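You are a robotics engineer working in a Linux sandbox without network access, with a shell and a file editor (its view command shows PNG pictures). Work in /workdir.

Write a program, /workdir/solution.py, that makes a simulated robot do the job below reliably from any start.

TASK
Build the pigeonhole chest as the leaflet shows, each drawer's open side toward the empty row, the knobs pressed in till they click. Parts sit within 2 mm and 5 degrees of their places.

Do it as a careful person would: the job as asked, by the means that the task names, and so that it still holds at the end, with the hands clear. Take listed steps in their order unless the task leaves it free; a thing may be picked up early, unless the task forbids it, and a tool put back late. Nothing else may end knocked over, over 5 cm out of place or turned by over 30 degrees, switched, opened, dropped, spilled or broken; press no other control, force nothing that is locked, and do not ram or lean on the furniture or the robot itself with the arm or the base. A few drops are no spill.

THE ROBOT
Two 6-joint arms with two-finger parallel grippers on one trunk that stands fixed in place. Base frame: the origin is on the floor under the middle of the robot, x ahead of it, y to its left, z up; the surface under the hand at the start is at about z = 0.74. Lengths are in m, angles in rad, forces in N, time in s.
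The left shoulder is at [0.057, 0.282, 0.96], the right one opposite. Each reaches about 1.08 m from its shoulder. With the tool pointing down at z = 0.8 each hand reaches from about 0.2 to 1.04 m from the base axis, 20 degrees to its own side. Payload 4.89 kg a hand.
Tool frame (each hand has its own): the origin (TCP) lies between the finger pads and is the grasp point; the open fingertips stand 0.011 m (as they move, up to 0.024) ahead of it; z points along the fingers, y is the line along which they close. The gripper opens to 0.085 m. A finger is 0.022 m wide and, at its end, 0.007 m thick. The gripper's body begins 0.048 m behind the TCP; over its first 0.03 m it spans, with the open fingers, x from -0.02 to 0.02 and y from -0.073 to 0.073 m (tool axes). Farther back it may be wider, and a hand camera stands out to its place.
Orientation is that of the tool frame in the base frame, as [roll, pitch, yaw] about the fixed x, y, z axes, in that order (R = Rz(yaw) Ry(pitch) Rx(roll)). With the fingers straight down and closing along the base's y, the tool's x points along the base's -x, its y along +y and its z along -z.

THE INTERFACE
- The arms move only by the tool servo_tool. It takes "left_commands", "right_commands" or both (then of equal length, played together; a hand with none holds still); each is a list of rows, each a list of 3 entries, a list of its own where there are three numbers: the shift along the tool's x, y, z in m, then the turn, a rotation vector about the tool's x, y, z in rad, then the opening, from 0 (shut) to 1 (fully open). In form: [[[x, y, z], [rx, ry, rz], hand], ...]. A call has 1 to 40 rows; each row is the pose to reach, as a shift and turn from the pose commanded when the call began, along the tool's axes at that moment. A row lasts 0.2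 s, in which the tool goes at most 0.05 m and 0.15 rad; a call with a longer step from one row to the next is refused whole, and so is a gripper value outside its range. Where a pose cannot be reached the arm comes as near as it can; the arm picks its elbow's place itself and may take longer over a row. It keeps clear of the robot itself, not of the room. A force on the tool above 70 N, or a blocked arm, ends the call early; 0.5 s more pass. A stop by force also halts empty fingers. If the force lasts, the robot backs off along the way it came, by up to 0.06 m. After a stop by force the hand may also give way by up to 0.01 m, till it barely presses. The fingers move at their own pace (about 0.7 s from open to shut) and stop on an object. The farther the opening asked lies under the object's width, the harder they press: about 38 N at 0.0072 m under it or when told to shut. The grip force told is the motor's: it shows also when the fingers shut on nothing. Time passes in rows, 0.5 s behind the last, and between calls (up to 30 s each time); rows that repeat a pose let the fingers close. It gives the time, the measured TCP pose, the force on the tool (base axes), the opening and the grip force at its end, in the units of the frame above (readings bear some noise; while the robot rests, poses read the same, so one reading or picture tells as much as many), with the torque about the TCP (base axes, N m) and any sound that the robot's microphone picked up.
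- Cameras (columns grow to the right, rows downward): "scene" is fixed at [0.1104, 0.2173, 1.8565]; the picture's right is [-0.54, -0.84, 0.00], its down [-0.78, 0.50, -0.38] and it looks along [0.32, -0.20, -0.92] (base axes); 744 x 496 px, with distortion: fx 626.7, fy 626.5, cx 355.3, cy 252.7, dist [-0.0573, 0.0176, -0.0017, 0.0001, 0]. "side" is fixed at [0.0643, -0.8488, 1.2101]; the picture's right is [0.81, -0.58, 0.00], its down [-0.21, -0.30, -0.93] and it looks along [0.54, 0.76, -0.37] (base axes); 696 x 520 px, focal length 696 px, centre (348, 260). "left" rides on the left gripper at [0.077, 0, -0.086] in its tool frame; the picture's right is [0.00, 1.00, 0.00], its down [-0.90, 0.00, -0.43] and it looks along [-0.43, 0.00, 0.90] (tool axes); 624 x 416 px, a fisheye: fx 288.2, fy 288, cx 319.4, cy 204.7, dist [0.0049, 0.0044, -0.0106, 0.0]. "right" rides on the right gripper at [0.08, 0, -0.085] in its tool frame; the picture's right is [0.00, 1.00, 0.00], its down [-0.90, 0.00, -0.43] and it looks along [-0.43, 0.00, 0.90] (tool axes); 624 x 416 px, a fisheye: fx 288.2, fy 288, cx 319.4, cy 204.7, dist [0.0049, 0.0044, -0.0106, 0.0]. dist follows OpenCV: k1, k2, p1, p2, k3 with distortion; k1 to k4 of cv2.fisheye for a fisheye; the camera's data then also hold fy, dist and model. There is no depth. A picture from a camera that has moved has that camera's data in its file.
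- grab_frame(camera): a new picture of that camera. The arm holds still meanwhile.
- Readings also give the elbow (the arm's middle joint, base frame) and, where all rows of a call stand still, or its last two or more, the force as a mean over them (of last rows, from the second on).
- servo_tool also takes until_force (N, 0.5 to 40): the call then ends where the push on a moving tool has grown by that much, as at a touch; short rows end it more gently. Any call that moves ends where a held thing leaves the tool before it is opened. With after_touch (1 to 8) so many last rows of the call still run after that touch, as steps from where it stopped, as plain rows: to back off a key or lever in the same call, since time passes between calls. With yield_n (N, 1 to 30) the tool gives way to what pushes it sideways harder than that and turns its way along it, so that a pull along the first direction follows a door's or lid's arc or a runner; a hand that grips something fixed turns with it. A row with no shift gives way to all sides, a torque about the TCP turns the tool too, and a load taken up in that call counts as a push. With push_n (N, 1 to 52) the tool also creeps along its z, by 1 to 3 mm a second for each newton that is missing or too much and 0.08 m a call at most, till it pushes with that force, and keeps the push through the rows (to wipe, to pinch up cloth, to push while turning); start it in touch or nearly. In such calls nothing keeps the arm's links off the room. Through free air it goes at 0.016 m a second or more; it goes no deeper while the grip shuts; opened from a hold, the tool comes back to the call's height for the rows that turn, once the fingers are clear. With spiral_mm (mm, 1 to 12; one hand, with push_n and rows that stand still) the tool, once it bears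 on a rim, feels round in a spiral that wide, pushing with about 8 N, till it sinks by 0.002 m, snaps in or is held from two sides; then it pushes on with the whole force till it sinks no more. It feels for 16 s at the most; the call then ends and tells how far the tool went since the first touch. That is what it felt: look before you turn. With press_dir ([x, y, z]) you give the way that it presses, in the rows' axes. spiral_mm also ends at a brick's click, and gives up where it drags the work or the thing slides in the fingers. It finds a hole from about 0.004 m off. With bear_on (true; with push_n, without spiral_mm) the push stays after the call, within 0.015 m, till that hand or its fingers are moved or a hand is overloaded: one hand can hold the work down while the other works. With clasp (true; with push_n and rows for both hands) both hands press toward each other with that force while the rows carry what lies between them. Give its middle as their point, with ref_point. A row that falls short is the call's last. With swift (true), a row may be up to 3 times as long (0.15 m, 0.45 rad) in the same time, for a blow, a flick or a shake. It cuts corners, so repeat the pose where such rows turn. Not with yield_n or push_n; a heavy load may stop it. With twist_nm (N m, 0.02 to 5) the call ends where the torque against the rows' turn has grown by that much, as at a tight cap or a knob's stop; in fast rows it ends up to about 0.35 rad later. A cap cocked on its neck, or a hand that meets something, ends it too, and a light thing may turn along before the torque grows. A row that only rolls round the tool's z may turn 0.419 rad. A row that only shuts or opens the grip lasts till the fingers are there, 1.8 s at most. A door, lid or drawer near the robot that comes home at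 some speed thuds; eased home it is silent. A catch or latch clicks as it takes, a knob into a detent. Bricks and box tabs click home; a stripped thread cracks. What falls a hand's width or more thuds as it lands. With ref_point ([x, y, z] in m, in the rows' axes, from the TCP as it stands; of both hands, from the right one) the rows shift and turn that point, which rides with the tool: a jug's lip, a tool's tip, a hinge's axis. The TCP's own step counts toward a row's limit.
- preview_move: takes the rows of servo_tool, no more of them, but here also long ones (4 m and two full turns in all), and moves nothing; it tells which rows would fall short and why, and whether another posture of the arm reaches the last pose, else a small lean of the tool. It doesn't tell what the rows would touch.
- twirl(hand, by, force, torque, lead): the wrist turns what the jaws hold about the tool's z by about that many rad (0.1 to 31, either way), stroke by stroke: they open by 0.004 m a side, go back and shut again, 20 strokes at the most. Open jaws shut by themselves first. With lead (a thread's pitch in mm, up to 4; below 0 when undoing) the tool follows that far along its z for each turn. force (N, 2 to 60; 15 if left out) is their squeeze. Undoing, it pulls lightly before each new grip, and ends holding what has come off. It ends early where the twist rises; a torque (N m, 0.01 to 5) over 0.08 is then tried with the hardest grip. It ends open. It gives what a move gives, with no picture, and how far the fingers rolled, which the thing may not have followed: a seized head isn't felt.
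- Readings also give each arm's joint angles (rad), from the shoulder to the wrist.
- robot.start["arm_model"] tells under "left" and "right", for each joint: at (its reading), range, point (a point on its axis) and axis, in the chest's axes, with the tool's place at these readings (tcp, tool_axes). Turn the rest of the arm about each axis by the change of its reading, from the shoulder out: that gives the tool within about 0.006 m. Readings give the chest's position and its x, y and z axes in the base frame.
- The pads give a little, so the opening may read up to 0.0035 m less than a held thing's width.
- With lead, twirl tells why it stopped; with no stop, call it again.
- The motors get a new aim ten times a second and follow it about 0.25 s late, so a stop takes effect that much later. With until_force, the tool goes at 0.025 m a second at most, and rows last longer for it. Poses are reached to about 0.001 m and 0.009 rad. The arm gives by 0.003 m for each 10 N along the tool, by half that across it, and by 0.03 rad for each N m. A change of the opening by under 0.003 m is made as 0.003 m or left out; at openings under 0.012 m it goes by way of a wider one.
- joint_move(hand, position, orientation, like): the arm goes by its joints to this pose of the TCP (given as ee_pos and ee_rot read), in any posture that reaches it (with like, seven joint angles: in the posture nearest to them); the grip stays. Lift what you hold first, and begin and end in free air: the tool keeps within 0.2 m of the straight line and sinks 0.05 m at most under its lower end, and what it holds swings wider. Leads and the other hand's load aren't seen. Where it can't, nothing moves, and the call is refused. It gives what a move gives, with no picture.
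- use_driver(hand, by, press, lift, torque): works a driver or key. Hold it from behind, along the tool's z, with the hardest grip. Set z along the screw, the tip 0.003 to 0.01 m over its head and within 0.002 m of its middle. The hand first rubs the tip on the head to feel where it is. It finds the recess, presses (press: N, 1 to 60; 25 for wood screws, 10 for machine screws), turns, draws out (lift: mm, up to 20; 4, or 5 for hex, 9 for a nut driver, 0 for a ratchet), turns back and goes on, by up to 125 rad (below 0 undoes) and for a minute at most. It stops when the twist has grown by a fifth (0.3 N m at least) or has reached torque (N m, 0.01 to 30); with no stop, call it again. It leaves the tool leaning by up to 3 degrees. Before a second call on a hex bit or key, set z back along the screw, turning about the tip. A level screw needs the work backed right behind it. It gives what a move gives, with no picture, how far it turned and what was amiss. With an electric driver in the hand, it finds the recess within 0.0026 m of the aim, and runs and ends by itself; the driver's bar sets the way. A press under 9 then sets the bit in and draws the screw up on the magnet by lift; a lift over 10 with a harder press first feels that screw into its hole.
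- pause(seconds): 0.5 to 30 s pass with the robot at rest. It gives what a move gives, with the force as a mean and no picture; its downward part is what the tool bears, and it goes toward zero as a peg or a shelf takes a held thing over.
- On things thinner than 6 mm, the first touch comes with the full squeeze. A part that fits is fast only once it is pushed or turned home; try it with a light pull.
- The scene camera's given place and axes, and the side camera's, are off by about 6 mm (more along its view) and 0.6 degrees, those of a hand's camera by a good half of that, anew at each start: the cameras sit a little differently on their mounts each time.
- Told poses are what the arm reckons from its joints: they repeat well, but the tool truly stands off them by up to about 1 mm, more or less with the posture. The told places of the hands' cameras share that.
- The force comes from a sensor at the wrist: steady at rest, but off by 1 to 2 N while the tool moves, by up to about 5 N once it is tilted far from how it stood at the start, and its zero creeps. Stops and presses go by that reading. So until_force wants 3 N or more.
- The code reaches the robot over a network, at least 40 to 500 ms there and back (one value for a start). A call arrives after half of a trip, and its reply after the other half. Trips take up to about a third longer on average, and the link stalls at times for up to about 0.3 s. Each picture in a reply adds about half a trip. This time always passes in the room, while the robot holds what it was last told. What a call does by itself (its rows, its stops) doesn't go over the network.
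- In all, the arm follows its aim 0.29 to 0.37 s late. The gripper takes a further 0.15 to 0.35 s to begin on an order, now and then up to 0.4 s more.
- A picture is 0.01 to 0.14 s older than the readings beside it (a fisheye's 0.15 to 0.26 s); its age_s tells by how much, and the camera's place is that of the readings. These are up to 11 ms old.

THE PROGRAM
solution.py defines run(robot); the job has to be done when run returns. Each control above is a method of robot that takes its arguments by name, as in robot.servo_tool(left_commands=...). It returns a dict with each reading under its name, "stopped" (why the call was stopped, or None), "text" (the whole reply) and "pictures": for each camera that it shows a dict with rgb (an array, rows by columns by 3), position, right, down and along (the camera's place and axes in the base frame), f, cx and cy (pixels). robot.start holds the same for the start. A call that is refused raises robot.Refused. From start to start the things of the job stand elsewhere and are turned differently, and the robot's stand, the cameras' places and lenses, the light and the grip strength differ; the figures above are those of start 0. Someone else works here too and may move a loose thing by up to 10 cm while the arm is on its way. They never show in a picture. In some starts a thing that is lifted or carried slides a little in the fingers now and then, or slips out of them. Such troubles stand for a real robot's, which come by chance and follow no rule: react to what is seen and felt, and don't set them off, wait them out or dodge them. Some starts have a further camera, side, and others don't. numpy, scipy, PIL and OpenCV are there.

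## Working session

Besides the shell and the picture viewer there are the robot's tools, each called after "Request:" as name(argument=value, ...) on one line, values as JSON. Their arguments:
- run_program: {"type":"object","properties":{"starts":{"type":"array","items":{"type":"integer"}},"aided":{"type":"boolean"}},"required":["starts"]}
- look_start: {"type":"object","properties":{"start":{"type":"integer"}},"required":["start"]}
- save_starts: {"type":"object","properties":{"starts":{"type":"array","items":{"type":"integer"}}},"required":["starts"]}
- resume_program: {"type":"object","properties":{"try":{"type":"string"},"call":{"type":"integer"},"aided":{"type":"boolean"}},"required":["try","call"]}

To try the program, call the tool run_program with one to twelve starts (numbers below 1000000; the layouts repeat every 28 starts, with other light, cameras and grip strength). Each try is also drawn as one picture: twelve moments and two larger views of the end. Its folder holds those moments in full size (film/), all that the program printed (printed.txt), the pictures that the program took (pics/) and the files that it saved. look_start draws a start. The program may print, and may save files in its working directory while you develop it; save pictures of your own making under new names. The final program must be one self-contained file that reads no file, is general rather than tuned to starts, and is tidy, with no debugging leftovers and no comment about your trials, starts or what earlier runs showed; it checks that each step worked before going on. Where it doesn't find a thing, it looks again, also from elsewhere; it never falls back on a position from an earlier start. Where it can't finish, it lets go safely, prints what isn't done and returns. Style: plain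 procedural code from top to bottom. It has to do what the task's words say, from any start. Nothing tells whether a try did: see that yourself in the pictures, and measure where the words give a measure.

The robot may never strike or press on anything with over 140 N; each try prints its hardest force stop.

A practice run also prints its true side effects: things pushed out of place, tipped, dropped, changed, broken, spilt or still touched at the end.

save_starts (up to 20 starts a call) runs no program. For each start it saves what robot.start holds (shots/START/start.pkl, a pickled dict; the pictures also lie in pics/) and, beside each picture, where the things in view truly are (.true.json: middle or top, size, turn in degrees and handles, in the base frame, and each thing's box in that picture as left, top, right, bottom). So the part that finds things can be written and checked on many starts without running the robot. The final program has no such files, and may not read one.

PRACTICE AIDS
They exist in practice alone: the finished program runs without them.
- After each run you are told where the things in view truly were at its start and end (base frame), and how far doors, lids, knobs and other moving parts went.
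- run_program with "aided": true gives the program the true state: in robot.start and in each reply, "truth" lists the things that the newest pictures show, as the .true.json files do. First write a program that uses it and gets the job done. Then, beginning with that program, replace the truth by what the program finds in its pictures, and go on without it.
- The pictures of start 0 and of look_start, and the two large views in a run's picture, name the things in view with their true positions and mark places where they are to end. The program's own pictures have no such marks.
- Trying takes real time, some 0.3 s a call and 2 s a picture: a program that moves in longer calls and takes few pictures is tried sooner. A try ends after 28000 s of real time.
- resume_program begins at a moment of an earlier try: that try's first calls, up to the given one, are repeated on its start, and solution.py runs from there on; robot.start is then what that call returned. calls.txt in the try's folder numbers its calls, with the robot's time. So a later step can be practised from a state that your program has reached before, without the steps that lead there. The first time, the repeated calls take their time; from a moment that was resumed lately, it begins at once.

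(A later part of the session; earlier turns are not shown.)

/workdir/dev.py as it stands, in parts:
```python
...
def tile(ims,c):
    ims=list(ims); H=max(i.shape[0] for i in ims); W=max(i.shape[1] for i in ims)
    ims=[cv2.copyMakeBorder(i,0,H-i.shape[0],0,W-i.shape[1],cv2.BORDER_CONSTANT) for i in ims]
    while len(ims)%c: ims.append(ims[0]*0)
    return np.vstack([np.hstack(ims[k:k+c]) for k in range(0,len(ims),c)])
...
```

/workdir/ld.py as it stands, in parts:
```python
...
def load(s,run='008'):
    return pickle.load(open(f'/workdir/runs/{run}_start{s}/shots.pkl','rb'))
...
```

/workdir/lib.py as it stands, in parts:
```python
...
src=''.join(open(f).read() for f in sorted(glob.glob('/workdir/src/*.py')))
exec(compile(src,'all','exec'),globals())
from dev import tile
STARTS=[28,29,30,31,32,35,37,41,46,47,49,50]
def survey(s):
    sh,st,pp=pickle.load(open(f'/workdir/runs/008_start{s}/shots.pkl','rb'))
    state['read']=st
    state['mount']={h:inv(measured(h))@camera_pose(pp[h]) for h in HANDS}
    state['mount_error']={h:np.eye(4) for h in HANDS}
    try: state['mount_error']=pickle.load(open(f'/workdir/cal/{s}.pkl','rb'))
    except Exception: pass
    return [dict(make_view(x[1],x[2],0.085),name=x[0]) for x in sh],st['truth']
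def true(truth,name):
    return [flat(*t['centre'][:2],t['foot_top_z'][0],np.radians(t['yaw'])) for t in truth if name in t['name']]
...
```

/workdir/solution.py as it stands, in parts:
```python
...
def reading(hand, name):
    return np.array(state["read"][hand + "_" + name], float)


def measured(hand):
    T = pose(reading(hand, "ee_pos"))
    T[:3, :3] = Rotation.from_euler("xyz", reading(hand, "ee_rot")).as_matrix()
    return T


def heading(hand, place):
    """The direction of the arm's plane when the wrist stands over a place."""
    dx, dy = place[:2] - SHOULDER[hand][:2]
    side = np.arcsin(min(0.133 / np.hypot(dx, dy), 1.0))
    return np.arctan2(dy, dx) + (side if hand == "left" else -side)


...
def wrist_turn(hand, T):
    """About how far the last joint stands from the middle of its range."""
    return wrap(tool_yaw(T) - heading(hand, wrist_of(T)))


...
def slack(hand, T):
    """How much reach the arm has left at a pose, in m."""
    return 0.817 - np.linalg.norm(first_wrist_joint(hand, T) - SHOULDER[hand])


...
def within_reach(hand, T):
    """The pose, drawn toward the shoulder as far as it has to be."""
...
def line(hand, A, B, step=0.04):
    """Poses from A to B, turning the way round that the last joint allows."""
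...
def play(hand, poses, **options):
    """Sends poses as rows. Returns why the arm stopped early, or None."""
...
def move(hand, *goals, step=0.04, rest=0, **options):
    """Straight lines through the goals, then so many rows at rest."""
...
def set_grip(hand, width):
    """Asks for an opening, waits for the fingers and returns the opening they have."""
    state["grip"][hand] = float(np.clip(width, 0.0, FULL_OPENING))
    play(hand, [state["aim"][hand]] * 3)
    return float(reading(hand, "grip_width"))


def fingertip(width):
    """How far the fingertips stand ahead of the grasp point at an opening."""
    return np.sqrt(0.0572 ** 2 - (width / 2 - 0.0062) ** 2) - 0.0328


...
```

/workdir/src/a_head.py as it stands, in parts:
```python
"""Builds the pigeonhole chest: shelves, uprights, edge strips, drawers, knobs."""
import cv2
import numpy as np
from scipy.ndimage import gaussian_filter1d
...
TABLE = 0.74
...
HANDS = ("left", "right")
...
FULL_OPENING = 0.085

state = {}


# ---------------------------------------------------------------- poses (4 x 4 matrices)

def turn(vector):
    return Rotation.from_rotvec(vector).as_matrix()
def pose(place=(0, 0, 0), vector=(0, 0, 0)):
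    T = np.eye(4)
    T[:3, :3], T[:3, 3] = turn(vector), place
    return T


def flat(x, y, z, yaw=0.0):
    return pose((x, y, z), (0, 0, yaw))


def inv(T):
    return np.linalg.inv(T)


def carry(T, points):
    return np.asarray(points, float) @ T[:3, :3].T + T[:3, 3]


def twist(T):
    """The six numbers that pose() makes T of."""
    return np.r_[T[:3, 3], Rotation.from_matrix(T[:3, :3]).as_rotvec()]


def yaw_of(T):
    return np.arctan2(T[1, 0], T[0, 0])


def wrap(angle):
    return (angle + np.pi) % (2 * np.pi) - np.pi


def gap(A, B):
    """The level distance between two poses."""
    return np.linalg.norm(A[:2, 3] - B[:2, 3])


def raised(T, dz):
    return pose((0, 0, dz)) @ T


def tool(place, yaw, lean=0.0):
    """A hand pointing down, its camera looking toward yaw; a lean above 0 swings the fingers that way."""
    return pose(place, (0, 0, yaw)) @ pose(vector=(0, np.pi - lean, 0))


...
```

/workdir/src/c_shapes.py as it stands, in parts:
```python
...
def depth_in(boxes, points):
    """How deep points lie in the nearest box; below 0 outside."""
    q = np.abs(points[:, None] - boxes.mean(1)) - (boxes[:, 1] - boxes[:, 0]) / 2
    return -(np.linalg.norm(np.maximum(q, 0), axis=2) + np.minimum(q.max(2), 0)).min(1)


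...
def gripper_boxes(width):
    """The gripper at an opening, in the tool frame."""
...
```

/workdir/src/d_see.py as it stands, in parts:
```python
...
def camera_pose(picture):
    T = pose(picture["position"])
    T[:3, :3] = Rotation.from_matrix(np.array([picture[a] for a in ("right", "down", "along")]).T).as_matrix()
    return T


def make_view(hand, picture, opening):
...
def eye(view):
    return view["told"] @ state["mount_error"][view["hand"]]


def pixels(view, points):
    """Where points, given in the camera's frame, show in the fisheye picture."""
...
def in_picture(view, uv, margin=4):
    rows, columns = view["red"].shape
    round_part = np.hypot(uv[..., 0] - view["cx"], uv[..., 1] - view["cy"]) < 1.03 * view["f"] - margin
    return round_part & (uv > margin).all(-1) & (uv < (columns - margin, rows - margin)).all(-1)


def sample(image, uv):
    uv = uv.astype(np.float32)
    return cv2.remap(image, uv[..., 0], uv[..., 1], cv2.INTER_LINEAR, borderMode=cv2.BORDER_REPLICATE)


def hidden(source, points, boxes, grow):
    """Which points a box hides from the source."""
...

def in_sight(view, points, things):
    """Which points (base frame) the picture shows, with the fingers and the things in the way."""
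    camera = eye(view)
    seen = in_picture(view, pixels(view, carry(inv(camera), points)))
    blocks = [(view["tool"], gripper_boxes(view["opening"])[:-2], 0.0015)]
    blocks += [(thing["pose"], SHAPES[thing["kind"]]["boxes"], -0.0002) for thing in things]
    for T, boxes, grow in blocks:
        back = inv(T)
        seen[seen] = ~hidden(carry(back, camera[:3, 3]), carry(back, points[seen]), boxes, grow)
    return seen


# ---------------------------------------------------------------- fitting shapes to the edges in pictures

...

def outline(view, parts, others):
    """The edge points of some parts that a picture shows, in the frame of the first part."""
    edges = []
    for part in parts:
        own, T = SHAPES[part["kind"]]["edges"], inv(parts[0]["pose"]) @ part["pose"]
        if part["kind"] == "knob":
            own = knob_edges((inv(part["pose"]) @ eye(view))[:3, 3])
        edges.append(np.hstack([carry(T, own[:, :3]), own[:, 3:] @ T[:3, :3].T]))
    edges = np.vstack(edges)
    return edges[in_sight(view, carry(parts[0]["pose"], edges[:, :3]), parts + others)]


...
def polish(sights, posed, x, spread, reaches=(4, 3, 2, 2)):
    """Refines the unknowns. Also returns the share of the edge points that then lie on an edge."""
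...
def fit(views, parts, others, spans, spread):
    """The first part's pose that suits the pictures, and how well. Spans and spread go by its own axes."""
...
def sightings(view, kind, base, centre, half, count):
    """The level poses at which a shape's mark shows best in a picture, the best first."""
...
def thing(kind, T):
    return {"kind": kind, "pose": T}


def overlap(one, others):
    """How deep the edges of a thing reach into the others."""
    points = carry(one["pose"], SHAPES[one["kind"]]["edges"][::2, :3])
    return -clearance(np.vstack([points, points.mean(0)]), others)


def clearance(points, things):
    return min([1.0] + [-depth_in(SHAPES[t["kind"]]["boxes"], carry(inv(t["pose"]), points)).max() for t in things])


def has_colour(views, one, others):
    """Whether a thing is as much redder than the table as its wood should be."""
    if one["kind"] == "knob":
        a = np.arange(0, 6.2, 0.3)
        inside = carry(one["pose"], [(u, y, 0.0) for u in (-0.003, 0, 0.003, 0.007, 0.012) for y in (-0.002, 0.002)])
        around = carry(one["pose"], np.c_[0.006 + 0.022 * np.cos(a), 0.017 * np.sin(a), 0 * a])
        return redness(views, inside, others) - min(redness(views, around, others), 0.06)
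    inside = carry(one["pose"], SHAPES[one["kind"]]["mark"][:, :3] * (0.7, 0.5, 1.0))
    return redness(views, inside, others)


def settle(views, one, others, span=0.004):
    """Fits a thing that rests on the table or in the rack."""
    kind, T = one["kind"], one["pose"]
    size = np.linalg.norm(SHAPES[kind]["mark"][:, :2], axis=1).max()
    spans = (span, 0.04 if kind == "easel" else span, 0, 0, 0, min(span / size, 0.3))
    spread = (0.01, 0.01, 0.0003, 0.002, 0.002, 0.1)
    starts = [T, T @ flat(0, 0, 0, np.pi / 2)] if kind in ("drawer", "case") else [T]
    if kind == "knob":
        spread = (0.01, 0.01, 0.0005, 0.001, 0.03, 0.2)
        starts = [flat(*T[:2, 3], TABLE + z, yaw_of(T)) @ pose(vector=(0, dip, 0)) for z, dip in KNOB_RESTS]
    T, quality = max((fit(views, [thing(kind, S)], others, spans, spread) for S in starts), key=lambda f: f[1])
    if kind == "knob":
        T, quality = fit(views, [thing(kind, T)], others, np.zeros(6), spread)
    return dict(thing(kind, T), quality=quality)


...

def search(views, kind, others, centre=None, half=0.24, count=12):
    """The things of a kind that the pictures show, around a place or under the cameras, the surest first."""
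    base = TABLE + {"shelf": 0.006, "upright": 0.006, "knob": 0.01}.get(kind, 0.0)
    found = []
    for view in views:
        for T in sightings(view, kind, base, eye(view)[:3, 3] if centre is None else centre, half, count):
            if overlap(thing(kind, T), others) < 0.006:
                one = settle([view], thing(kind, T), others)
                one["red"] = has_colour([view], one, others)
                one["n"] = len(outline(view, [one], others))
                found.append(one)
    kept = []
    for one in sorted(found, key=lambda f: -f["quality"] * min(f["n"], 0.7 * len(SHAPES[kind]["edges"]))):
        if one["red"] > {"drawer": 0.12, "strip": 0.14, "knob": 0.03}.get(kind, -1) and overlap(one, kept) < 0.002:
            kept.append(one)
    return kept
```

View /workdir/v/a.png

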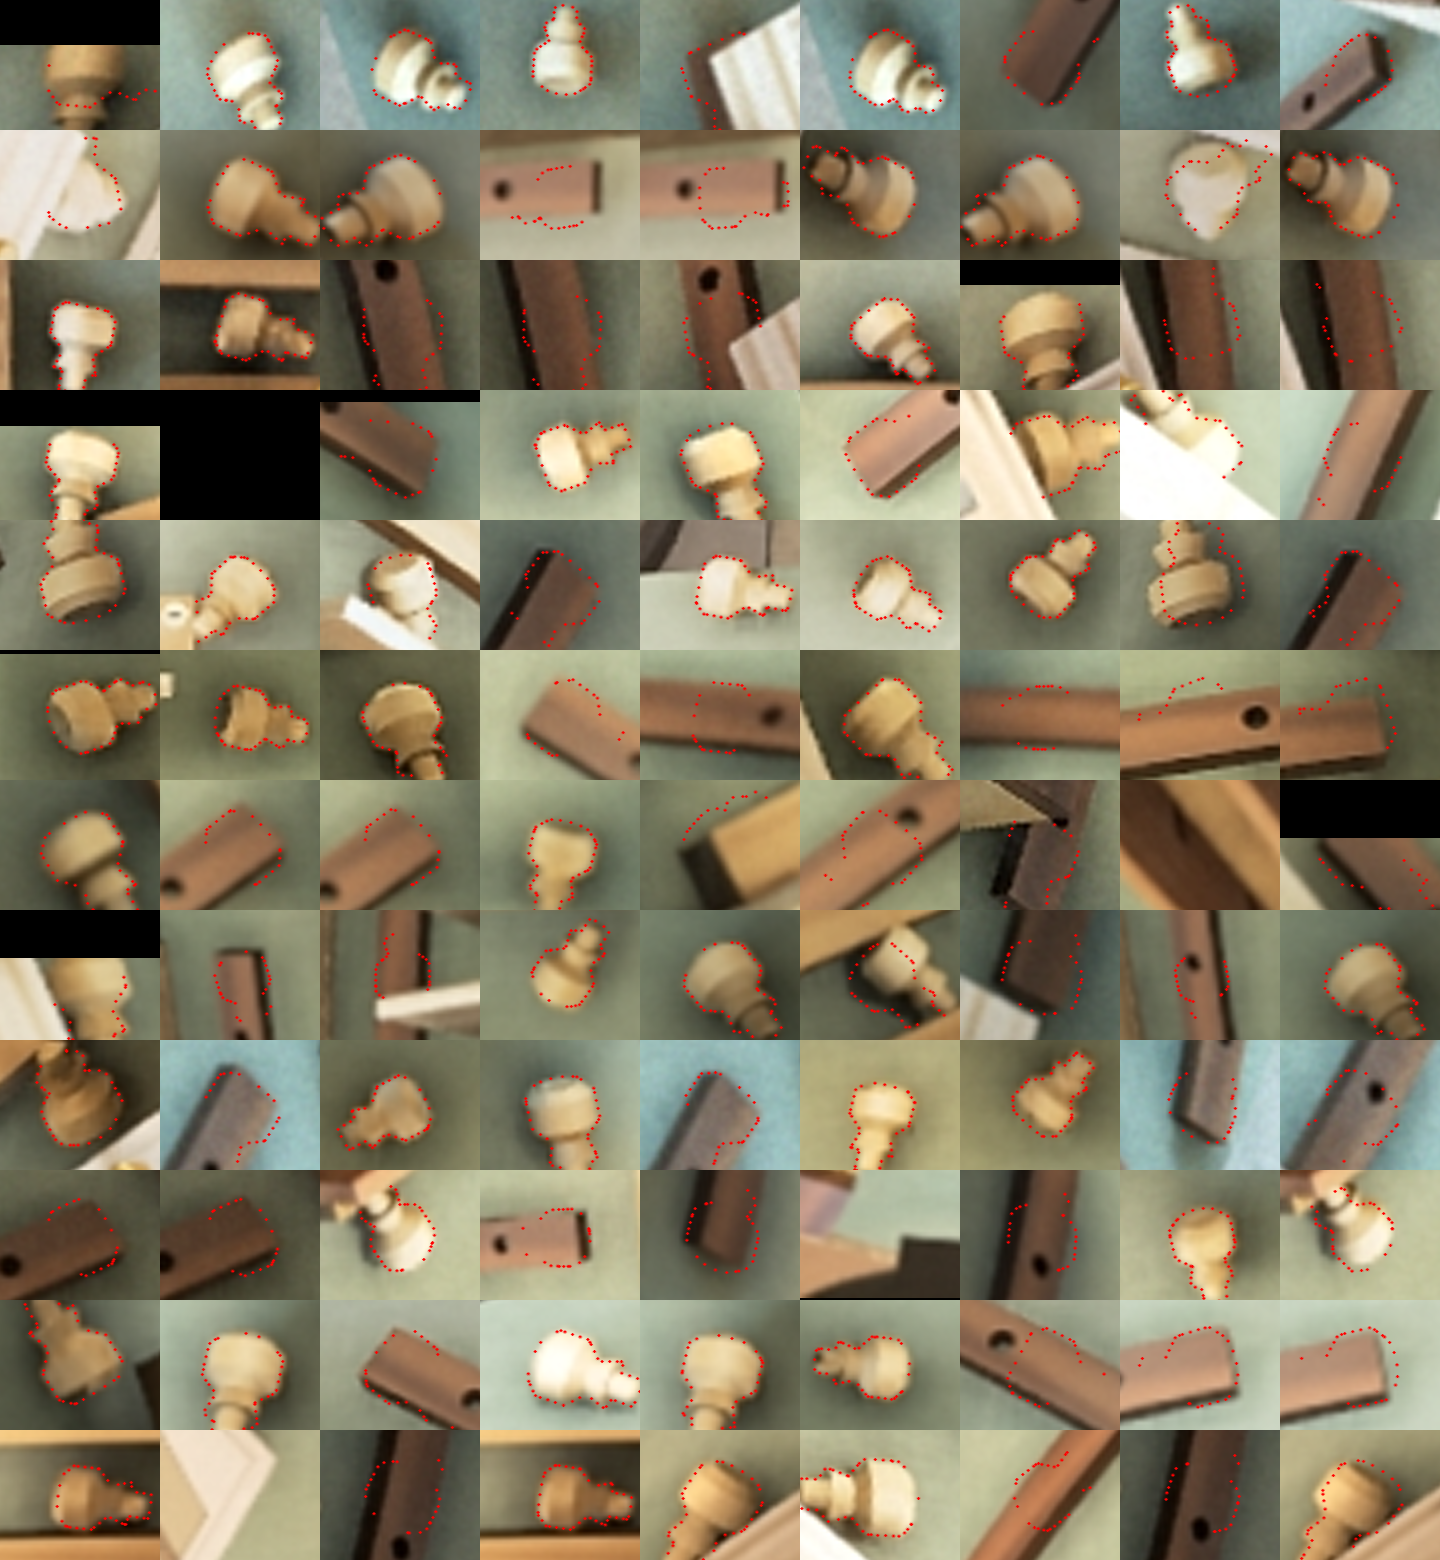

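```bash
cd /workdir; cat > t9.py <<'E'
from lib import *
D=pickle.load(open('cal/others2.pkl','rb')); P={0:[],1:[]}
for s in STARTS:
    views,truth=survey(s); Ts=true(truth,'drawer')
    for d in [t for t in D[s] if t['kind']=='drawer']:
        U=min(Ts,key=lambda U:gap(U,d['pose'])); T=d['pose']
        if abs(wrap(yaw_of(T)-yaw_of(U)))>1.5: T=T@flat(0,0,0,np.pi)
        for v in views[7:]:
            for closed in (0,1):
                F=T@flat(0,0,0,np.pi*closed); src=(inv(F)@eye(v))[:3,3]-(0,-.0245,.035); c=-src[1]/np.linalg.norm(src)
                X,Z=np.meshgrid(np.arange(-.032,.0325,.001),np.arange(.072,-.003,-.001)); Q=carry(F,np.stack([X,X*0-.0245,Z],-1))
                if c>0.2 and np.linalg.norm(src)<.45 and in_sight(v,Q[::6,::6].reshape(-1,3),[t for t in D[s] if t is not d]).mean()>.97:
                    P[closed].append((c,sample(v['rgb'],pixels(v,carry(inv(eye(v)),Q)))[...,::-1]))
ims=[]
for k in (0,1):
    L=sorted(P[k],key=lambda a:a[0]); print(len(L),L[0][0],L[-1][0]); ims+=[L[i][1] for i in np.linspace(0,len(L)-1,80).astype(int)]
cv2.imwrite('v/a.png',tile(ims,20)); pickle.dump(P,open('cal/faces.pkl','wb'))
E
python t9.py
```

```text
46 0.20870625505311166 0.7605946241034128
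60 0.20508056867389607 0.7613459463602056
```

View /workdir/v/a.png

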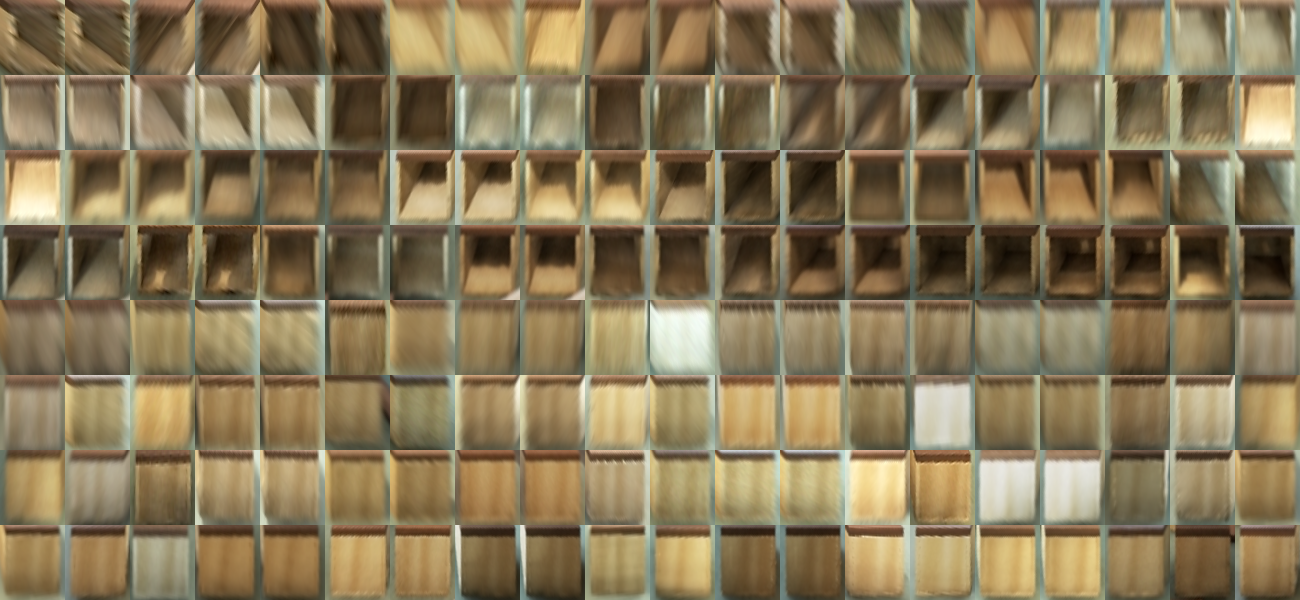

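```bash
cd /workdir; python - <<'E'
import pickle,numpy as np
P=pickle.load(open('cal/faces.pkl','rb'))
for lo,hi in ((.2,.35),(.35,.5),(.5,1)):
  for k in (0,1):
    F=[]
    for c,im in P[k]:
        if lo<c<=hi:
            L=np.log(im.astype(float)+4).mean(2); r=lambda z:72-z; x=lambda a:32+a
            rows=slice(r(54),r(34))
            wall=(L[rows,x(-25)].mean()+L[rows,x(25)].mean())/2; mid=L[r(56):r(44),x(-19):x(20)].mean()
            F.append((wall-mid,L[r(56):r(8),x(-24):x(25)].std()))
    F=np.array(F); print(lo,k,len(F),np.percentile(F[:,0],(0,10,50,90,100)).round(2),np.percentile(F[:,1],(0,10,50,90,100)).round(2),np.percentile(F.sum(1),(0,10,50,90,100)).round(2))
E
```

```text
0.2 0 18 [0.   0.05 0.55 0.87 0.95] [0.1  0.14 0.23 0.29 0.37] [0.13 0.23 0.8  1.09 1.2 ]
0.2 1 23 [-0.28 -0.08  0.03  0.11  0.14] [0.04 0.08 0.1  0.12 0.13] [-0.15  0.02  0.13  0.22  0.23]
0.35 0 18 [0.07 0.46 0.79 1.28 1.44] [0.18 0.21 0.39 0.49 0.56] [0.26 0.67 1.13 1.8  1.84]
0.35 1 19 [-0.07 -0.03  0.06  0.08  0.09] [0.03 0.07 0.1  0.13 0.16] [0.02 0.05 0.16 0.21 0.24]
0.5 0 10 [0.39 0.87 1.14 1.34 1.51] [0.24 0.25 0.47 0.62 0.66] [0.65 1.15 1.64 1.99 2.12]
0.5 1 18 [-0.13 -0.07  0.    0.08  0.1 ] [0.07 0.07 0.1  0.13 0.15] [-0.05  0.02  0.11  0.19  0.23]
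```

```bash
cd /workdir; python - <<'E'
s=open('src/d_see.py').read()
a=s.index('def overlap(');b=s.index('def has_colour')
s=s[:a]+'''def overlap(one, others):
    """How far the middle line of a thing reaches into the footprints of the others."""
    ends = SHAPES[one["kind"]]["boxes"][:, :, 0]
    points = carry(one["pose"], np.outer(np.linspace(ends.min(), ends.max(), 9), (1, 0, 0)))
    depths = [-1.0]
    for other in others:
        corners = SHAPES[other["kind"]]["boxes"].reshape(-1, 3)
        footprint = np.array([[np.r_[corners.min(0)[:2], -1], np.r_[corners.max(0)[:2], 1]]])
        depths.append(depth_in(footprint, carry(inv(other["pose"]), points)).max())
    return max(depths)


'''+s[b:]
a=s.index('def search(')
s=s[:a]+'''def search(views, kind, others, centre=None, half=0.24, count=12):
    """The things of a kind that the pictures show, around a place or under the cameras, the surest first."""
    base = TABLE + {"shelf": 0.006, "upright": 0.006, "knob": 0.01}.get(kind, 0.0)
    least, most = {"drawer": (0.11, 1), "strip": (0.13, 1), "knob": (0.03, 0.2)}.get(kind, (-1, 1))
    found = []
    for view in views:
        for T in sightings(view, kind, base, eye(view)[:3, 3] if centre is None else centre, half, count):
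            if overlap(thing(kind, T), others) < 0.008:
                one = settle([view], thing(kind, T), others)
                showing = len(outline(view, [one], others)) / len(outline(view, [one], [], whole=True))
                if least < has_colour([view], one, others) < most:
                    found.append(dict(one, merit=one["quality"] * min(showing / 0.7, 1)))
    kept = []
    for one in sorted(found, key=lambda f: -f["merit"]):
        if one["merit"] > 0.3 and overlap(one, kept) < -0.002:
            kept.append(one)
    return kept
'''
s=s.replace('''def outline(view, parts, others):
    """The edge points of some parts that a picture shows, in the frame of the first part."""''','''def outline(view, parts, others, whole=False):
    """The edge points of some parts that a picture shows (or would show whole), in the frame of the first part."""''')
s=s.replace('''    return edges[in_sight(view, carry(parts[0]["pose"], edges[:, :3]), parts + others)]
''','''    points = carry(parts[0]["pose"], edges[:, :3])
    return edges[unhidden(view, points, parts) if whole else in_sight(view, points, parts + others)]
''')
a=s.index('def in_sight(');b=s.index('# ---------------------------------------------------------------- fitting')
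s=s[:a]+'''def unhidden(view, points, things):
    """Which points (base frame) none of the things hides from the camera."""
    seen = np.ones(len(points), bool)
    for one in things:
        back = inv(one["pose"])
        seen[seen] = ~hidden((back @ eye(view))[:3, 3], carry(back, points[seen]), SHAPES[one["kind"]]["boxes"], -2e-4)
    return seen


def in_sight(view, points, things):
    """Which points (base frame) the picture shows, with the fingers and the things in the way."""
    back = inv(view["tool"])
    seen = ~hidden((back @ eye(view))[:3, 3], carry(back, points), gripper_boxes(view["opening"])[:-2], 0.0015)
    return seen & in_picture(view, pixels(view, carry(inv(eye(view)), points))) & unhidden(view, points, things)


'''+s[b:]
open('src/d_see.py','w').write(s)
E
cat > src/e_scene.py <<'E'


# ---------------------------------------------------------------- what is known of the room

def chest():
    """The case, and the parts that are in it."""
    return [thing("case", state["case"])] + [thing(kind, state["case"] @ T) for kind, T in state["built"]]


def around(but=None):
    """All that is known to be beside the chest."""
    return [one for one in state["fixed"] + state["loose"] if one is not but]


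def forget(one):
    state["loose"] = [other for other in state["loose"] if other is not one]


@lru_cache(maxsize=200)
def gripper_points(millimetres):
    points = []
    for low, high in gripper_boxes(millimetres / 1000):
        axes = [np.linspace(a, b, int((b - a) / 0.006) + 2) for a, b in zip(low, high)]
        grid = np.stack(np.meshgrid(*axes), -1).reshape(-1, 3)
        points.append(grid[(np.isclose(grid, low) | np.isclose(grid, high)).sum(1) > 1])
    return np.vstack(points)


def room(T, width, things):
    """How far the gripper at a pose and an opening stays from the things, up to 0.05."""
    points, least = carry(T, gripper_points(round(1000 * width))), 0.05
    for one in things:
        shape, own = SHAPES[one["kind"]], carry(inv(one["pose"]), points)
        corners = shape["boxes"].reshape(-1, 3)
        near = own[depth_in(np.array([[corners.min(0), corners.max(0)]]), own) > -least]
        if len(near):
            edges = carry(inv(T) @ one["pose"], shape["edges"][:, :3])
            least = min(least, -depth_in(shape["boxes"], near).max(), -depth_in(gripper_boxes(width), edges).max())
    return least


def lowest(T, width):
    return carry(T, gripper_points(round(1000 * width)))[:, 2].min()


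# ---------------------------------------------------------------- getting about and looking

SAFE_HEIGHT = 0.925
PARK = {"left": tool((0.42, 0.45, 1.05), 0.0), "right": tool((0.42, -0.45, 1.05), 0.0)}


def travel(hand, goal):
    """Goes over everything on the table and round the easel, once the other hand is out of the way."""
    other = HANDS[hand == "left"]
    if goal is not PARK[hand] and gap(state["aim"][other], PARK[other]) > 0.02:
        travel(other, PARK[other])
    start = state["aim"][hand]
    way = [within_reach(hand, raised(T, max(SAFE_HEIGHT - T[2, 3], 0))) for T in (start, goal)]
    if np.abs(twist(inv(start) @ goal)[3:]).max() < 0.1 and gap(start, goal) < 0.012:
        way = []
    for easel in [one for one in state["fixed"] if one["kind"] == "easel" and way]:
        if min(room(T, FULL_OPENING, [easel]) for T in line(hand, *way)) < 0.03:
            front = easel["pose"][0, 3] - 0.05
            way[1:1] = [pose((min(front - T[0, 3], 0), 0, 0)) @ T for T in way]
    return move(hand, *way, goal, rest=2)


def look(hand):
    picture = state["robot"].grab_frame(camera=hand)["pictures"][hand]
    return make_view(hand, picture, float(reading(hand, "grip_width")))


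def look_at(hand, place, height, yaw=None, lean=0.0):
    """A picture from so high over a place, which then shows above the fingers."""
    place = np.array(place[:3], float)
    T = tool((0, 0, 0), heading(hand, place) if yaw is None else yaw, lean)
    ray = T[:3, :3] @ (-np.sin(0.19), 0, np.cos(0.19))
    T[:3, 3] = place + ray * height / ray[2] - T[:3, :3] @ state["mount"][hand][:3, 3]
    T = within_reach(hand, T)
    while room(T, state["grip"][hand], state["fixed"]) < 0.02 or lowest(T, state["grip"][hand]) < 0.85:
        T = within_reach(hand, raised(T, 0.01))
    travel(hand, T)
    return look(hand)


def nearer_hand(place):
    return "left" if place[1] > 0 else "right"


def levelled(T, like=None):
    """A pose flat on the table; of the two half turns, the one nearer to another pose."""
    yaw = yaw_of(T) if like is None else yaw_of(like) + wrap(2 * (yaw_of(T) - yaw_of(like))) / 2
    return flat(T[0, 3], T[1, 3], TABLE, yaw)


LOOSELY = (0.02, 0.02, 0.01, 0.03, 0.03, 0.05)


def spot_case(view, centre, half):
    """The case as one picture shows it, even through a camera that sits askew, and how sure that is."""
    fits = [(None, 0.0)]
    for T in sightings(view, "case", TABLE, centre, half, 3):
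        for S in (T, T @ flat(0, 0, 0, np.pi / 2)):
            S, _ = fit([view], [thing("case", S)], [], (0.008, 0.008, 0.01, 0, 0, 0), LOOSELY)
            fits.append(fit([view], [thing("case", S)], [], np.zeros(6), LOOSELY))
    return max(fits, key=lambda f: f[1])


def calibrate(hand):
    """Finds the case, and from four pictures of it how the camera really sits on the hand."""
    for centre in ((0.62, 0.0), (0.52, 0.1), (0.72, -0.1), (0.62, 0.0)):
        case, quality = spot_case(look_at(hand, (*centre, TABLE), 0.5, 0.0, -0.2), np.array(centre), 0.25)
        if quality < 0.5:
            continue
        case, views, spots = levelled(case), [], []
        for yaw, lean, height in ((0, 0.2, 0.28), (1.5, 0, 0.22), (0, -0.4, 0.23), (-1.5, 0, 0.22)):
            views.append(look_at(hand, raised(case, 0.076)[:3, 3], height, heading(hand, case[:3, 3]) + yaw, lean))
            spots.append(spot_case(views[-1], case[:3, 3], 0.03))
        if min(quality for _, quality in spots) < 0.5:
            continue
        corners = np.array([(x, y, 0.076) for x in (-0.1, 0.1) for y in (-0.1, 0.1)])
        seen = [carry(inv(eye(view)) @ T @ flat(0, 0, 0, yaw_of(levelled(T, case)) - yaw_of(T)), corners)
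                for view, (T, _) in zip(views, spots)]
        spread = np.array([0.006] * 3 + [0.01] * 3 + [0.02, 0.02, 0.05])

        def posed(x, view):
            return inv(view["told"] @ pose(x[:3], x[3:6])) @ case @ flat(x[6], x[7], 0, x[8])

        def misses(x):
            return np.r_[np.ravel([carry(posed(x, view), corners) for view in views] - np.array(seen)) / 5e-4, x / spread]

        x = least_squares(misses, np.zeros(9), x_scale=spread, loss="soft_l1").x
        if np.abs(misses(x)[:-9]).max() > 6:
            continue
        state["mount_error"][hand] = pose(x[:3], x[3:6])
        state["case"] = case @ flat(x[6], x[7], 0, x[8])
        x, _ = polish([(view, outline(view, chest(), [])) for view in views], posed, x, spread, (3, 2, 2))
        state["mount_error"][hand] = pose(x[:3], x[3:6])
        return views
    raise GiveUp("the case was not found")


CLOSELY = (0.005, 0.005, 0.001, 0.003, 0.003, 0.03)


def see_case(view, in_the_way=()):
    """The case's pose as this very picture has it, or None if it is no longer near where it was."""
    T, quality = fit([view], chest(), around() + list(in_the_way), (0.004, 0.004, 0, 0, 0, 0.03), CLOSELY)
    note("case", quality, twist(inv(state["case"]) @ T))
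    if quality < 0.5:
        return None
    state["case"] = levelled(T)
    return T


def find_case(hand, in_the_way=lambda view: []):
    """Looks for the case from above, after it has been moved."""
    last = state["case"]
    for yaw, height in ((0, 0.3), (1.2, 0.3), (-1.2, 0.36)):
        view = look_at(hand, raised(last, 0.076)[:3, 3], height, heading(hand, last[:3, 3]) + yaw)
        fits = [(last, 0.0)]
        for T in sightings(view, "case", TABLE, last[:3, 3], 0.15, 5):
            for S in (T, T @ flat(0, 0, 0, np.pi / 2)):
                state["case"] = levelled(S, last)
                fits.append(fit([view], chest(), in_the_way(view), (0.005, 0.005, 0, 0, 0, 0.05), CLOSELY))
        T, quality = max(fits, key=lambda f: f[1])
        state["case"] = levelled(T) if quality > 0.5 else last
        if quality > 0.5:
            return
    raise GiveUp("the case was lost from sight")


def find_boards(views, block):
    """The rack beside the block, and the boards that stand in it."""
    best, others = (0.0, []), chest() + [block]
    for side in (0, np.pi):
        rack = levelled(block["pose"]) @ flat(0, 0, 0, side) @ pose((0, 0.16, 0))
        boards = [thing(kind, rack @ pose((0, y, 0.006)))
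                  for kind, y in (("shelf", -0.06), ("shelf", -0.02), ("upright", 0.02), ("upright", 0.06))]
        T, quality = fit(views, boards, others, (0.015, 0.015, 0, 0, 0, 0.03), (0.01, 0.01, 3e-4, 0.002, 0.002, 0.05))
        shift = T @ inv(boards[0]["pose"])
        best = max(best, (quality, [thing(one["kind"], shift @ one["pose"]) for one in [thing("rack", rack)] + boards]),
                   key=lambda b: b[0])
    return best[1] if best[0] > 0.4 else []


def survey():
    """Looks the table over with both hands and notes all that is on it."""
    views = []
    for hand, side in (("right", -1), ("left", 1)):
        views += calibrate(hand)[:1]
        x, y = state["case"][:2, 3]
        for dx, dy in ((-0.13, 0.08), (-0.1, 0.36), (0.14, 0.36)):
            views.append(look_at(hand, (x + dx, y / 2 + side * dy, TABLE), 0.38, 0.0, -0.2))
    easels = search(views, "easel", chest(), state["case"][:3, 3] + (0.2, 0, 0), 0.2, 2)
    easels = [settle(views, one, chest()) for one in easels]
    state["fixed"] = sorted(easels, key=lambda one: -one["quality"])[:1]
    for block in search(views, "block", chest() + around(), count=2)[:1]:
        rack = find_boards(views, block)
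        state["fixed"] += [block] + rack[:1]
        state["loose"] += rack[1:]
    for kind, number, count in (("drawer", 6, 12), ("strip", 2, 5), ("knob", 6, 25)):
        state["loose"] += search(views, kind, chest() + around(), count=count)[:number]
    return views
E
cat > src/f_work.py <<'E'


# ---------------------------------------------------------------- grasping

WIDTH = {"shelf": 0.006, "upright": 0.006, "strip": 0.018, "drawer": 0.055, "knob": 0.02}
OPENING = {"shelf": 0.022, "upright": 0.022, "strip": 0.03, "drawer": 0.067, "knob": 0.032}
LIFT = {"shelf": 0.085, "upright": 0.085, "strip": 0.03, "drawer": 0.085, "knob": 0.03}


def grips(kind):
    """Tool poses in a part's frame, each with a cost."""
    reach = fingertip(WIDTH[kind])
    if kind == "strip":
        return [(tool((x, 0, 0.0018 + reach), yaw), abs(x) * 10)
                for x in (0, -0.02, 0.02, -0.04, 0.04) for yaw in (0, np.pi)]
    tips, yaws = (0.052, (-np.pi / 2, np.pi / 2)) if kind == "drawer" else (0.046, (0, np.pi))
    return [(tool((0, 0, tips), yaw, lean) @ pose((0, 0, -reach)), abs(lean) * 3)
            for lean in (0, 0.15, -0.15, 0.3, -0.3) for yaw in yaws]


def ease(hand, T, kind, things):
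    """How well a hand can work at a pose: up to about 1, below 0 if it cannot."""
    spare = min(slack(hand, T), slack(hand, raised(T, LIFT[kind])))
    turned = abs(wrist_turn(hand, T))
    if spare < 0.012 or turned > 2.85:
        return -9.0
    free = min(room(T, width, things) for width in (WIDTH[kind], OPENING[kind]))
    if free < 0.003 or lowest(T, WIDTH[kind]) < TABLE + 0.001:
        return -9.0
    return min(free / 0.01, 1) + min(spare / 0.05, 1) - 0.05 * turned ** 2 + 0.3 * min(spare, 0.3)


def choose(one, slots):
    """The best hand, grip and slot for bringing a part into the chest, or None."""
    kind, best = one["kind"], (-5.0, None)
    beside = chest() + [other for other in around(one) if other["kind"] != "rack" or kind not in BOARDS]
    for hand in HANDS:
        for grip, cost in grips(kind):
            here = ease(hand, one["pose"] @ grip, kind, beside) - cost
            for slot in slots if here > -5 else ():
                there = ease(hand, state["case"] @ slot @ grip, kind, state["fixed"])
                best = max(best, (here + there, (hand, grip, slot)), key=lambda b: b[0])
    return best[1]


BOARDS = ("shelf", "upright")


def steer(hand, view, goal, **options):
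    """Moves to a pose, allowing for how far the picture says the hand stands off its aim."""
    return move(hand, state["aim"][hand] @ inv(view["tool"]) @ goal, **options)


def grasp(hand, one, grip):
    """Takes a part. Returns its pose in the tool frame, or None if it was not there to be taken."""
    kind = one["kind"]
    beside = chest() + [other for other in around(one) if other["kind"] != "rack" or kind not in BOARDS]
    state["grip"][hand] = OPENING[kind]
    travel(hand, raised(one["pose"] @ grip, 0.05))
    view = look(hand)
    seen = settle([view], one, beside, 0.005, turned=False)
    note("grasp", kind, seen["quality"], twist(inv(one["pose"]) @ seen["pose"]))
    if seen["quality"] < 0.45:
        return None
    one["pose"] = seen["pose"]
    goal = one["pose"] @ grip
    steer(hand, view, raised(goal, 0.03))
    if move(hand, raised(state["aim"][hand], -0.03), step=0.004, until_force=5, rest=2):
        move(hand, raised(state["aim"][hand], 0.04))
        return None
    view = look(hand)
    width = set_grip(hand, 0.0)
    note("closed", width, reading(hand, "wrist_force"), twist(inv(goal) @ view["tool"]))
    if abs(width - WIDTH[kind] + 0.001) > 0.003:
        set_grip(hand, OPENING[kind])
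        move(hand, raised(state["aim"][hand], 0.04))
        return None
    forget(one)
    move(hand, raised(state["aim"][hand], 0.03), step=0.01)
    return inv(view["tool"]) @ one["pose"]


def in_hand(view, kind, held):
    """A held part's pose in the tool frame as the picture shows it, and how sure that is."""
    spans, spread = (0.006, 0, 0.006, 0, 0.08, 0), (0.005, 0.001, 0.002, 0.003, 0.03, 0.01)
    if kind == "drawer":
        spans, spread = (0, 0.006, 0.006, 0.1, 0, 0), (0.001, 0.005, 0.003, 0.05, 0.01, 0.01)
    T, quality = fit([view], [thing(kind, view["tool"] @ held)], [], spans, spread)
    note("in hand", quality, twist(inv(held) @ inv(view["tool"]) @ T))
    return inv(view["tool"]) @ T, quality


# ---------------------------------------------------------------- fitting parts into the chest

ENTRY = {"shelf": 0.07, "upright": 0.07, "strip": 0.009, "drawer": 0.07}
LET_GO = {"shelf": 0.0, "upright": 0.0, "strip": 0.0, "drawer": 0.0195}


def line_up(hand, kind, held, slot):
    """Brings a held part just over its slot. Returns its pose in the hand."""
    above = raised(slot, ENTRY[kind] + 0.004)
    travel(hand, state["case"] @ raised(above, 0.015) @ inv(held))
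    for attempt in range(6):
        view = look(hand)
        held, quality = in_hand(view, kind, held)
        case = see_case(view, [thing(kind, view["tool"] @ held)])
        if case is None:
            find_case(hand, lambda view: [thing(kind, view["tool"] @ held)])
            travel(hand, state["case"] @ raised(above, 0.015) @ inv(held))
            continue
        off = twist(inv(case @ above) @ view["tool"] @ held)
        note("off", off)
        ends = np.abs(off[1]) + np.abs(off[5]) * (0.025 if kind == "drawer" else 0.09)
        if abs(off[2]) < 0.002 and ends < 0.0004 and abs(off[0]) < 0.0004 or attempt == 5:
            break
        steer(hand, view, case @ above @ inv(held), step=0.01, rest=2)
    return held, case


def height_left(hand, held, case, slot):
    return (inv(case @ slot) @ measured(hand) @ held)[2, 3]


def put_in(hand, kind, held, slot):
    held, case = line_up(hand, kind, held, slot)
    for attempt in range(8):
        left = height_left(hand, held, case, slot)
        if left > ENTRY[kind] - 0.003:
            stop = move(hand, raised(state["aim"][hand], ENTRY[kind] - 0.004 - left), step=0.001, until_force=4)
        if left <= ENTRY[kind] - 0.003 or not stop:
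            left = height_left(hand, held, case, slot)
            stop = move(hand, raised(state["aim"][hand], LET_GO[kind] - left - 0.001), step=0.002, until_force=5)
        left = height_left(hand, held, case, slot)
        note("down", kind, stop, left, reading(hand, "wrist_force"), reading(hand, "torque"))
        if left < LET_GO[kind] + 0.0025:
            break
        T = state["aim"][hand]
        size = 0.0006 + 0.0003 * attempt
        wiggle = [T @ pose((size * np.cos(a), size * np.sin(a), 0), (0, 0, size / 0.09 * np.sin(a / 2)))
                  for a in np.arange(8) * np.pi / 2] + [T]
        play(hand, wiggle, push_n=4)
        note("wiggle", height_left(hand, held, case, slot), reading(hand, "wrist_force"), reading(hand, "torque"))
    in_hand(look(hand), kind, held)
    set_grip(hand, OPENING[kind] - 0.004)
    move(hand, raised(state["aim"][hand], 0.05), step=0.01, rest=2)
    view = look(hand)
    case = see_case(view)
    T, quality = fit([view], [thing(kind, case @ slot)], chest(), (0.002, 0.002, 0.01, 0, 0, 0), (0.003,) * 3 + (0.03,) * 3)
    note("placed", kind, quality, twist(inv(case @ slot) @ T))
    state["built"].append((kind, slot))


def half_turns(T):
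    return [T, T @ flat(0, 0, 0, np.pi)]


def run(robot):
    state.update(robot=robot, read=robot.start, built=[], fixed=[], loose=[])
    state["aim"] = {hand: measured(hand) for hand in HANDS}
    state["grip"] = {hand: FULL_OPENING for hand in HANDS}
    state["mount"] = {hand: inv(measured(hand)) @ camera_pose(robot.start["pictures"][hand]) for hand in HANDS}
    state["mount_error"] = {hand: np.eye(4) for hand in HANDS}
    survey()
    if np.sin(yaw_of(state["case"])) > 0:
        state["case"] = state["case"] @ flat(0, 0, 0, np.pi)
    note("survey", [(t["kind"], round(t.get("quality", 0), 2)) for t in around()])
    steps = [("shelf", half_turns(flat(0, y, 0.006))) for y in (0.028, -0.028)]
    steps += [("upright", half_turns(flat(x, 0, 0.006, np.pi / 2))) for x in (0.031, -0.031)]
    steps += [("strip", half_turns(flat(0, y, 0.076))) for y in (0.09, -0.09)]
    steps += [("drawer", half_turns(flat(x, y, 0.006))) for y in (0.056, 0) for x in (-0.062, 0, 0.062)]
    for kind, slots in steps:
        for one in [one for one in state["loose"] if one["kind"] == kind]:
            plan = choose(one, slots)
            note("plan", kind, plan and plan[0])
            if plan:
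                hand, grip, slot = plan
                held = grasp(hand, one, grip)
                if held is not None:
                    put_in(hand, kind, held, slot)
                    break
    for hand in HANDS:
        travel(hand, PARK[hand])
E
python - <<'E'
s=open('/workdir/src/a_head.py').read()
s=s.replace('import cv2\n','from functools import lru_cache\n\nimport cv2\n').replace('state = {}\n','state = {}\n\n\nclass GiveUp(Exception):\n    """The job cannot go on."""\n')
open('/workdir/src/a_head.py','w').write(s)
s=open('/workdir/src/d_see.py').read()
s=s.replace('def settle(views, one, others, span=0.004):','def settle(views, one, others, span=0.004, turned=True):').replace('if kind in ("drawer", "case") else [T]','if kind == "drawer" and turned else [T]')
open('/workdir/src/d_see.py','w').write(s)
E
cat > dbg.py <<'E'


import pickle as _pk, traceback as _tb
_log = open("log.txt", "w")
_views = []
def note(*a):
    def f(x):
        if isinstance(x, np.ndarray):
            k = 1e3 if np.abs(x).max() < 0.3 and len(x) != 3 else 1
            return "[" + " ".join(("%.1f" if k > 1 else "%.2f") % (v * k) for v in x) + "]"
        return "%.4g" % x if isinstance(x, float) else str(x)[:400]
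    print("%4.0f v%d" % (state["read"]["time_s"], len(_views) - 1), *map(f, a), file=_log, flush=True)
_look = look
def look(hand):
    view = _look(hand)
    keep = {k: v for k, v in view.items() if k not in ("light", "logs", "red")}
    keep["rgb"] = cv2.imencode(".png", view["rgb"])[1]
    keep["state"] = _pk.dumps({k: v for k, v in state.items() if k not in ("robot", "read")})
    _views.append(keep)
    return view
_take = take_readings
def take_readings(reply):
    if "sound" in reply["text"] or "heard" in reply["text"]:
        note("SOUND", [l for l in reply["text"].split("\n") if "sound" in l or "heard" in l])
    return _take(reply)
_run = run
def run(robot):
    try:
        _run(robot)
    except Exception:
        note("CRASH"); _tb.print_exc(file=_log); _log.flush(); print("CRASH")
    finally:
        _pk.dump(_views, open("views.pkl", "wb"))
E
cat > mk.sh <<'E'
cd /workdir; cat src/*.py dbg.py $1 > solution.py; python -m py_compile solution.py
E
sed -i 's/^from dev import tile/from dev import tile\ndef note(*a): pass/' lib.py
sh mk.sh; cat > t10.py <<'E'
from lib import *
for s in (28,46):
    views,truth=survey(s); state.update(case=true(truth,'case')[0],built=[],fixed=[],loose=[])
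    b=search(views[5:7],'block',chest(),count=2)[0]; r=find_boards(views[5:7],b); print([(t['kind'],t['pose'][:3,3].round(3)) for t in r])
    state['loose']=r[1:]; state['fixed']=[b,r[0]]; t=time.time()
    p=choose(r[1],half_turns(flat(0,.028,.006))); print(p[0],twist(p[1]).round(3),time.time()-t)
E
python t10.py
```

```text
[('rack', array([0.619, 0.319, 0.739])), ('shelf', array([0.559, 0.319, 0.746])), ('shelf', array([0.599, 0.319, 0.746])), ('upright', array([0.639, 0.319, 0.745])), ('upright', array([0.679, 0.319, 0.745]))]
left [ 0.    -0.     0.07  -3.142  0.     0.   ] 0.04956173896789551
[('rack', array([0.57 , 0.22 , 0.739])), ('shelf', array([0.51 , 0.22 , 0.745])), ('shelf', array([0.55 , 0.22 , 0.745])), ('upright', array([0.59 , 0.22 , 0.745])), ('upright', array([0.63 , 0.22 , 0.745]))]
right [ 0.    -0.     0.07  -3.142  0.     0.   ] 0.055390357971191406
```

Request:
run_program(starts=[1])

```text
start 1: the program ran to its end; ended at 91 s after 41 calls; force stops 0; side effects: none; picture: runs/010_start1/film.png
truly, at the start (base frame, m): pigeonhole case middle [0.675, -0.05, 0.782], turned -90.0 degrees; slotted shelf middle [0.66, 0.22, 0.781], turned -90.0 degrees; slotted shelf middle [0.7, 0.22, 0.781], turned -90.0 degrees; slotted upright middle [0.74, 0.22, 0.781], turned -90.0 degrees; slotted upright middle [0.78, 0.22, 0.781], turned -90.0 degrees; small drawer middle [0.587, -0.239, 0.775], turned 32.0 degrees; small drawer middle [0.578, -0.374, 0.775], turned 86.0 degrees; small drawer middle [0.63, -0.484, 0.775], turned -141.0 degrees; small drawer middle [0.697, -0.389, 0.775], turned -11.0 degrees; small drawer middle [0.745, -0.506, 0.775], turned -17.0 degrees; small drawer middle [0.745, -0.235, 0.775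], turned -82.0 degrees; edge strip middle [0.458, 0.084, 0.745], turned 88.0 degrees; edge strip middle [0.501, -0.281, 0.745], turned -82.0 degrees; maple knob middle [0.617, 0.192, 0.75], turned 124.0 degrees; maple knob middle [0.522, -0.132, 0.75], turned 3.0 degrees; maple knob middle [0.54, 0.099, 0.75], turned 35.0 degrees
truly, at the end (base frame, m): pigeonhole case middle [0.675, -0.05, 0.782], turned -90.0 degrees; slotted shelf middle [0.66, 0.22, 0.781], turned -90.0 degrees; slotted shelf middle [0.7, 0.22, 0.781], turned -90.0 degrees; slotted upright middle [0.74, 0.22, 0.781], turned -90.0 degrees; slotted upright middle [0.78, 0.22, 0.781], turned -90.0 degrees; small drawer middle [0.587, -0.239, 0.775], turned 32.0 degrees; small drawer middle [0.578, -0.374, 0.775], turned 86.0 degrees; small drawer middle [0.63, -0.484, 0.775], turned -141.0 degrees; small drawer middle [0.697, -0.389, 0.775], turned -11.0 degrees; small drawer middle [0.745, -0.506, 0.775], turned -17.0 degrees; small drawer middle [0.745, -0.235, 0.775], turned -82.0 degrees; edge strip middle [0.458, 0.084, 0.745], turned 88.0 degrees; edge strip middle [0.501, -0.281, 0.745], turned -82.0 degrees; maple knob middle [0.617, 0.192, 0.75], turned 124.0 degrees; maple knob middle [0.522, -0.132, 0.75], turned 3.0 degrees; maple knob middle [0.54, 0.099, 0.75], turned 35.0 degrees
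CRASH
```

```bash
cd /workdir; cat runs/010_start1/log.txt
```

```text
  91 v19 CRASH
Traceback (most recent call last):
  File "solution.py", line 1059, in run
    _run(robot)
    ~~~~^^^^^^^
  File "solution.py", line 1011, in run
    survey()
    ~~~~~~^^
  File "solution.py", line 835, in survey
    views += calibrate(hand)[:1]
             ~~~~~~~~~^^^^^^
  File "solution.py", line 784, in calibrate
    raise GiveUp("the case was not found")
<run_path>.GiveUp: the case was not found
```

```bash
cd /workdir; cat >> lib.py <<'E'
_cache={}
def V(run,k):
    """view k of a run folder prefix; also restores the state of that moment"""
    if run not in _cache:
        f=sorted(glob.glob(f'/workdir/runs/{run}*/views.pkl'))[-1]; _cache.clear(); _cache[run]=pickle.load(open(f,'rb'))
    v=dict(_cache[run][k]); state.update(pickle.loads(v['state'])); v['rgb']=cv2.imdecode(v['rgb'],1)
    return make_view(v['hand'],v,v['opening'])
E
wc -l src/*.py; python - <<'E'
from lib import *
v=V('010',0); T,q=spot_case(v,np.array((.62,0)),.25); print(q,twist(T).round(4)); case=levelled(T)
for k in range(1,5):
    v=V('010',k); T,q=spot_case(v,case[:3,3],.03); print(q,twist(T).round(4))
E
```

```text
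   75 src/a_head.py
  127 src/b_move.py
  129 src/c_shapes.py
  313 src/d_see.py
  204 src/e_scene.py
  182 src/f_work.py
 1030 total
0.8738532066345215 [ 0.6748 -0.0511  0.7315 -0.0061  0.0037  1.5657]
0.9063180685043335 [ 6.7870e-01 -4.8800e-02  7.3240e-01  9.0000e-04  4.2000e-03  1.5637e+00]
0.4951649010181427 [ 0.6883 -0.046   0.7442 -0.0032 -0.0083 -0.0086]
0.9682926535606384 [ 0.6744 -0.0498  0.7312  0.002   0.007   1.5652]
0.9620253443717957 [ 6.7630e-01 -5.2700e-02  7.3170e-01  4.3000e-03  4.0000e-04  1.5644e+00]
```

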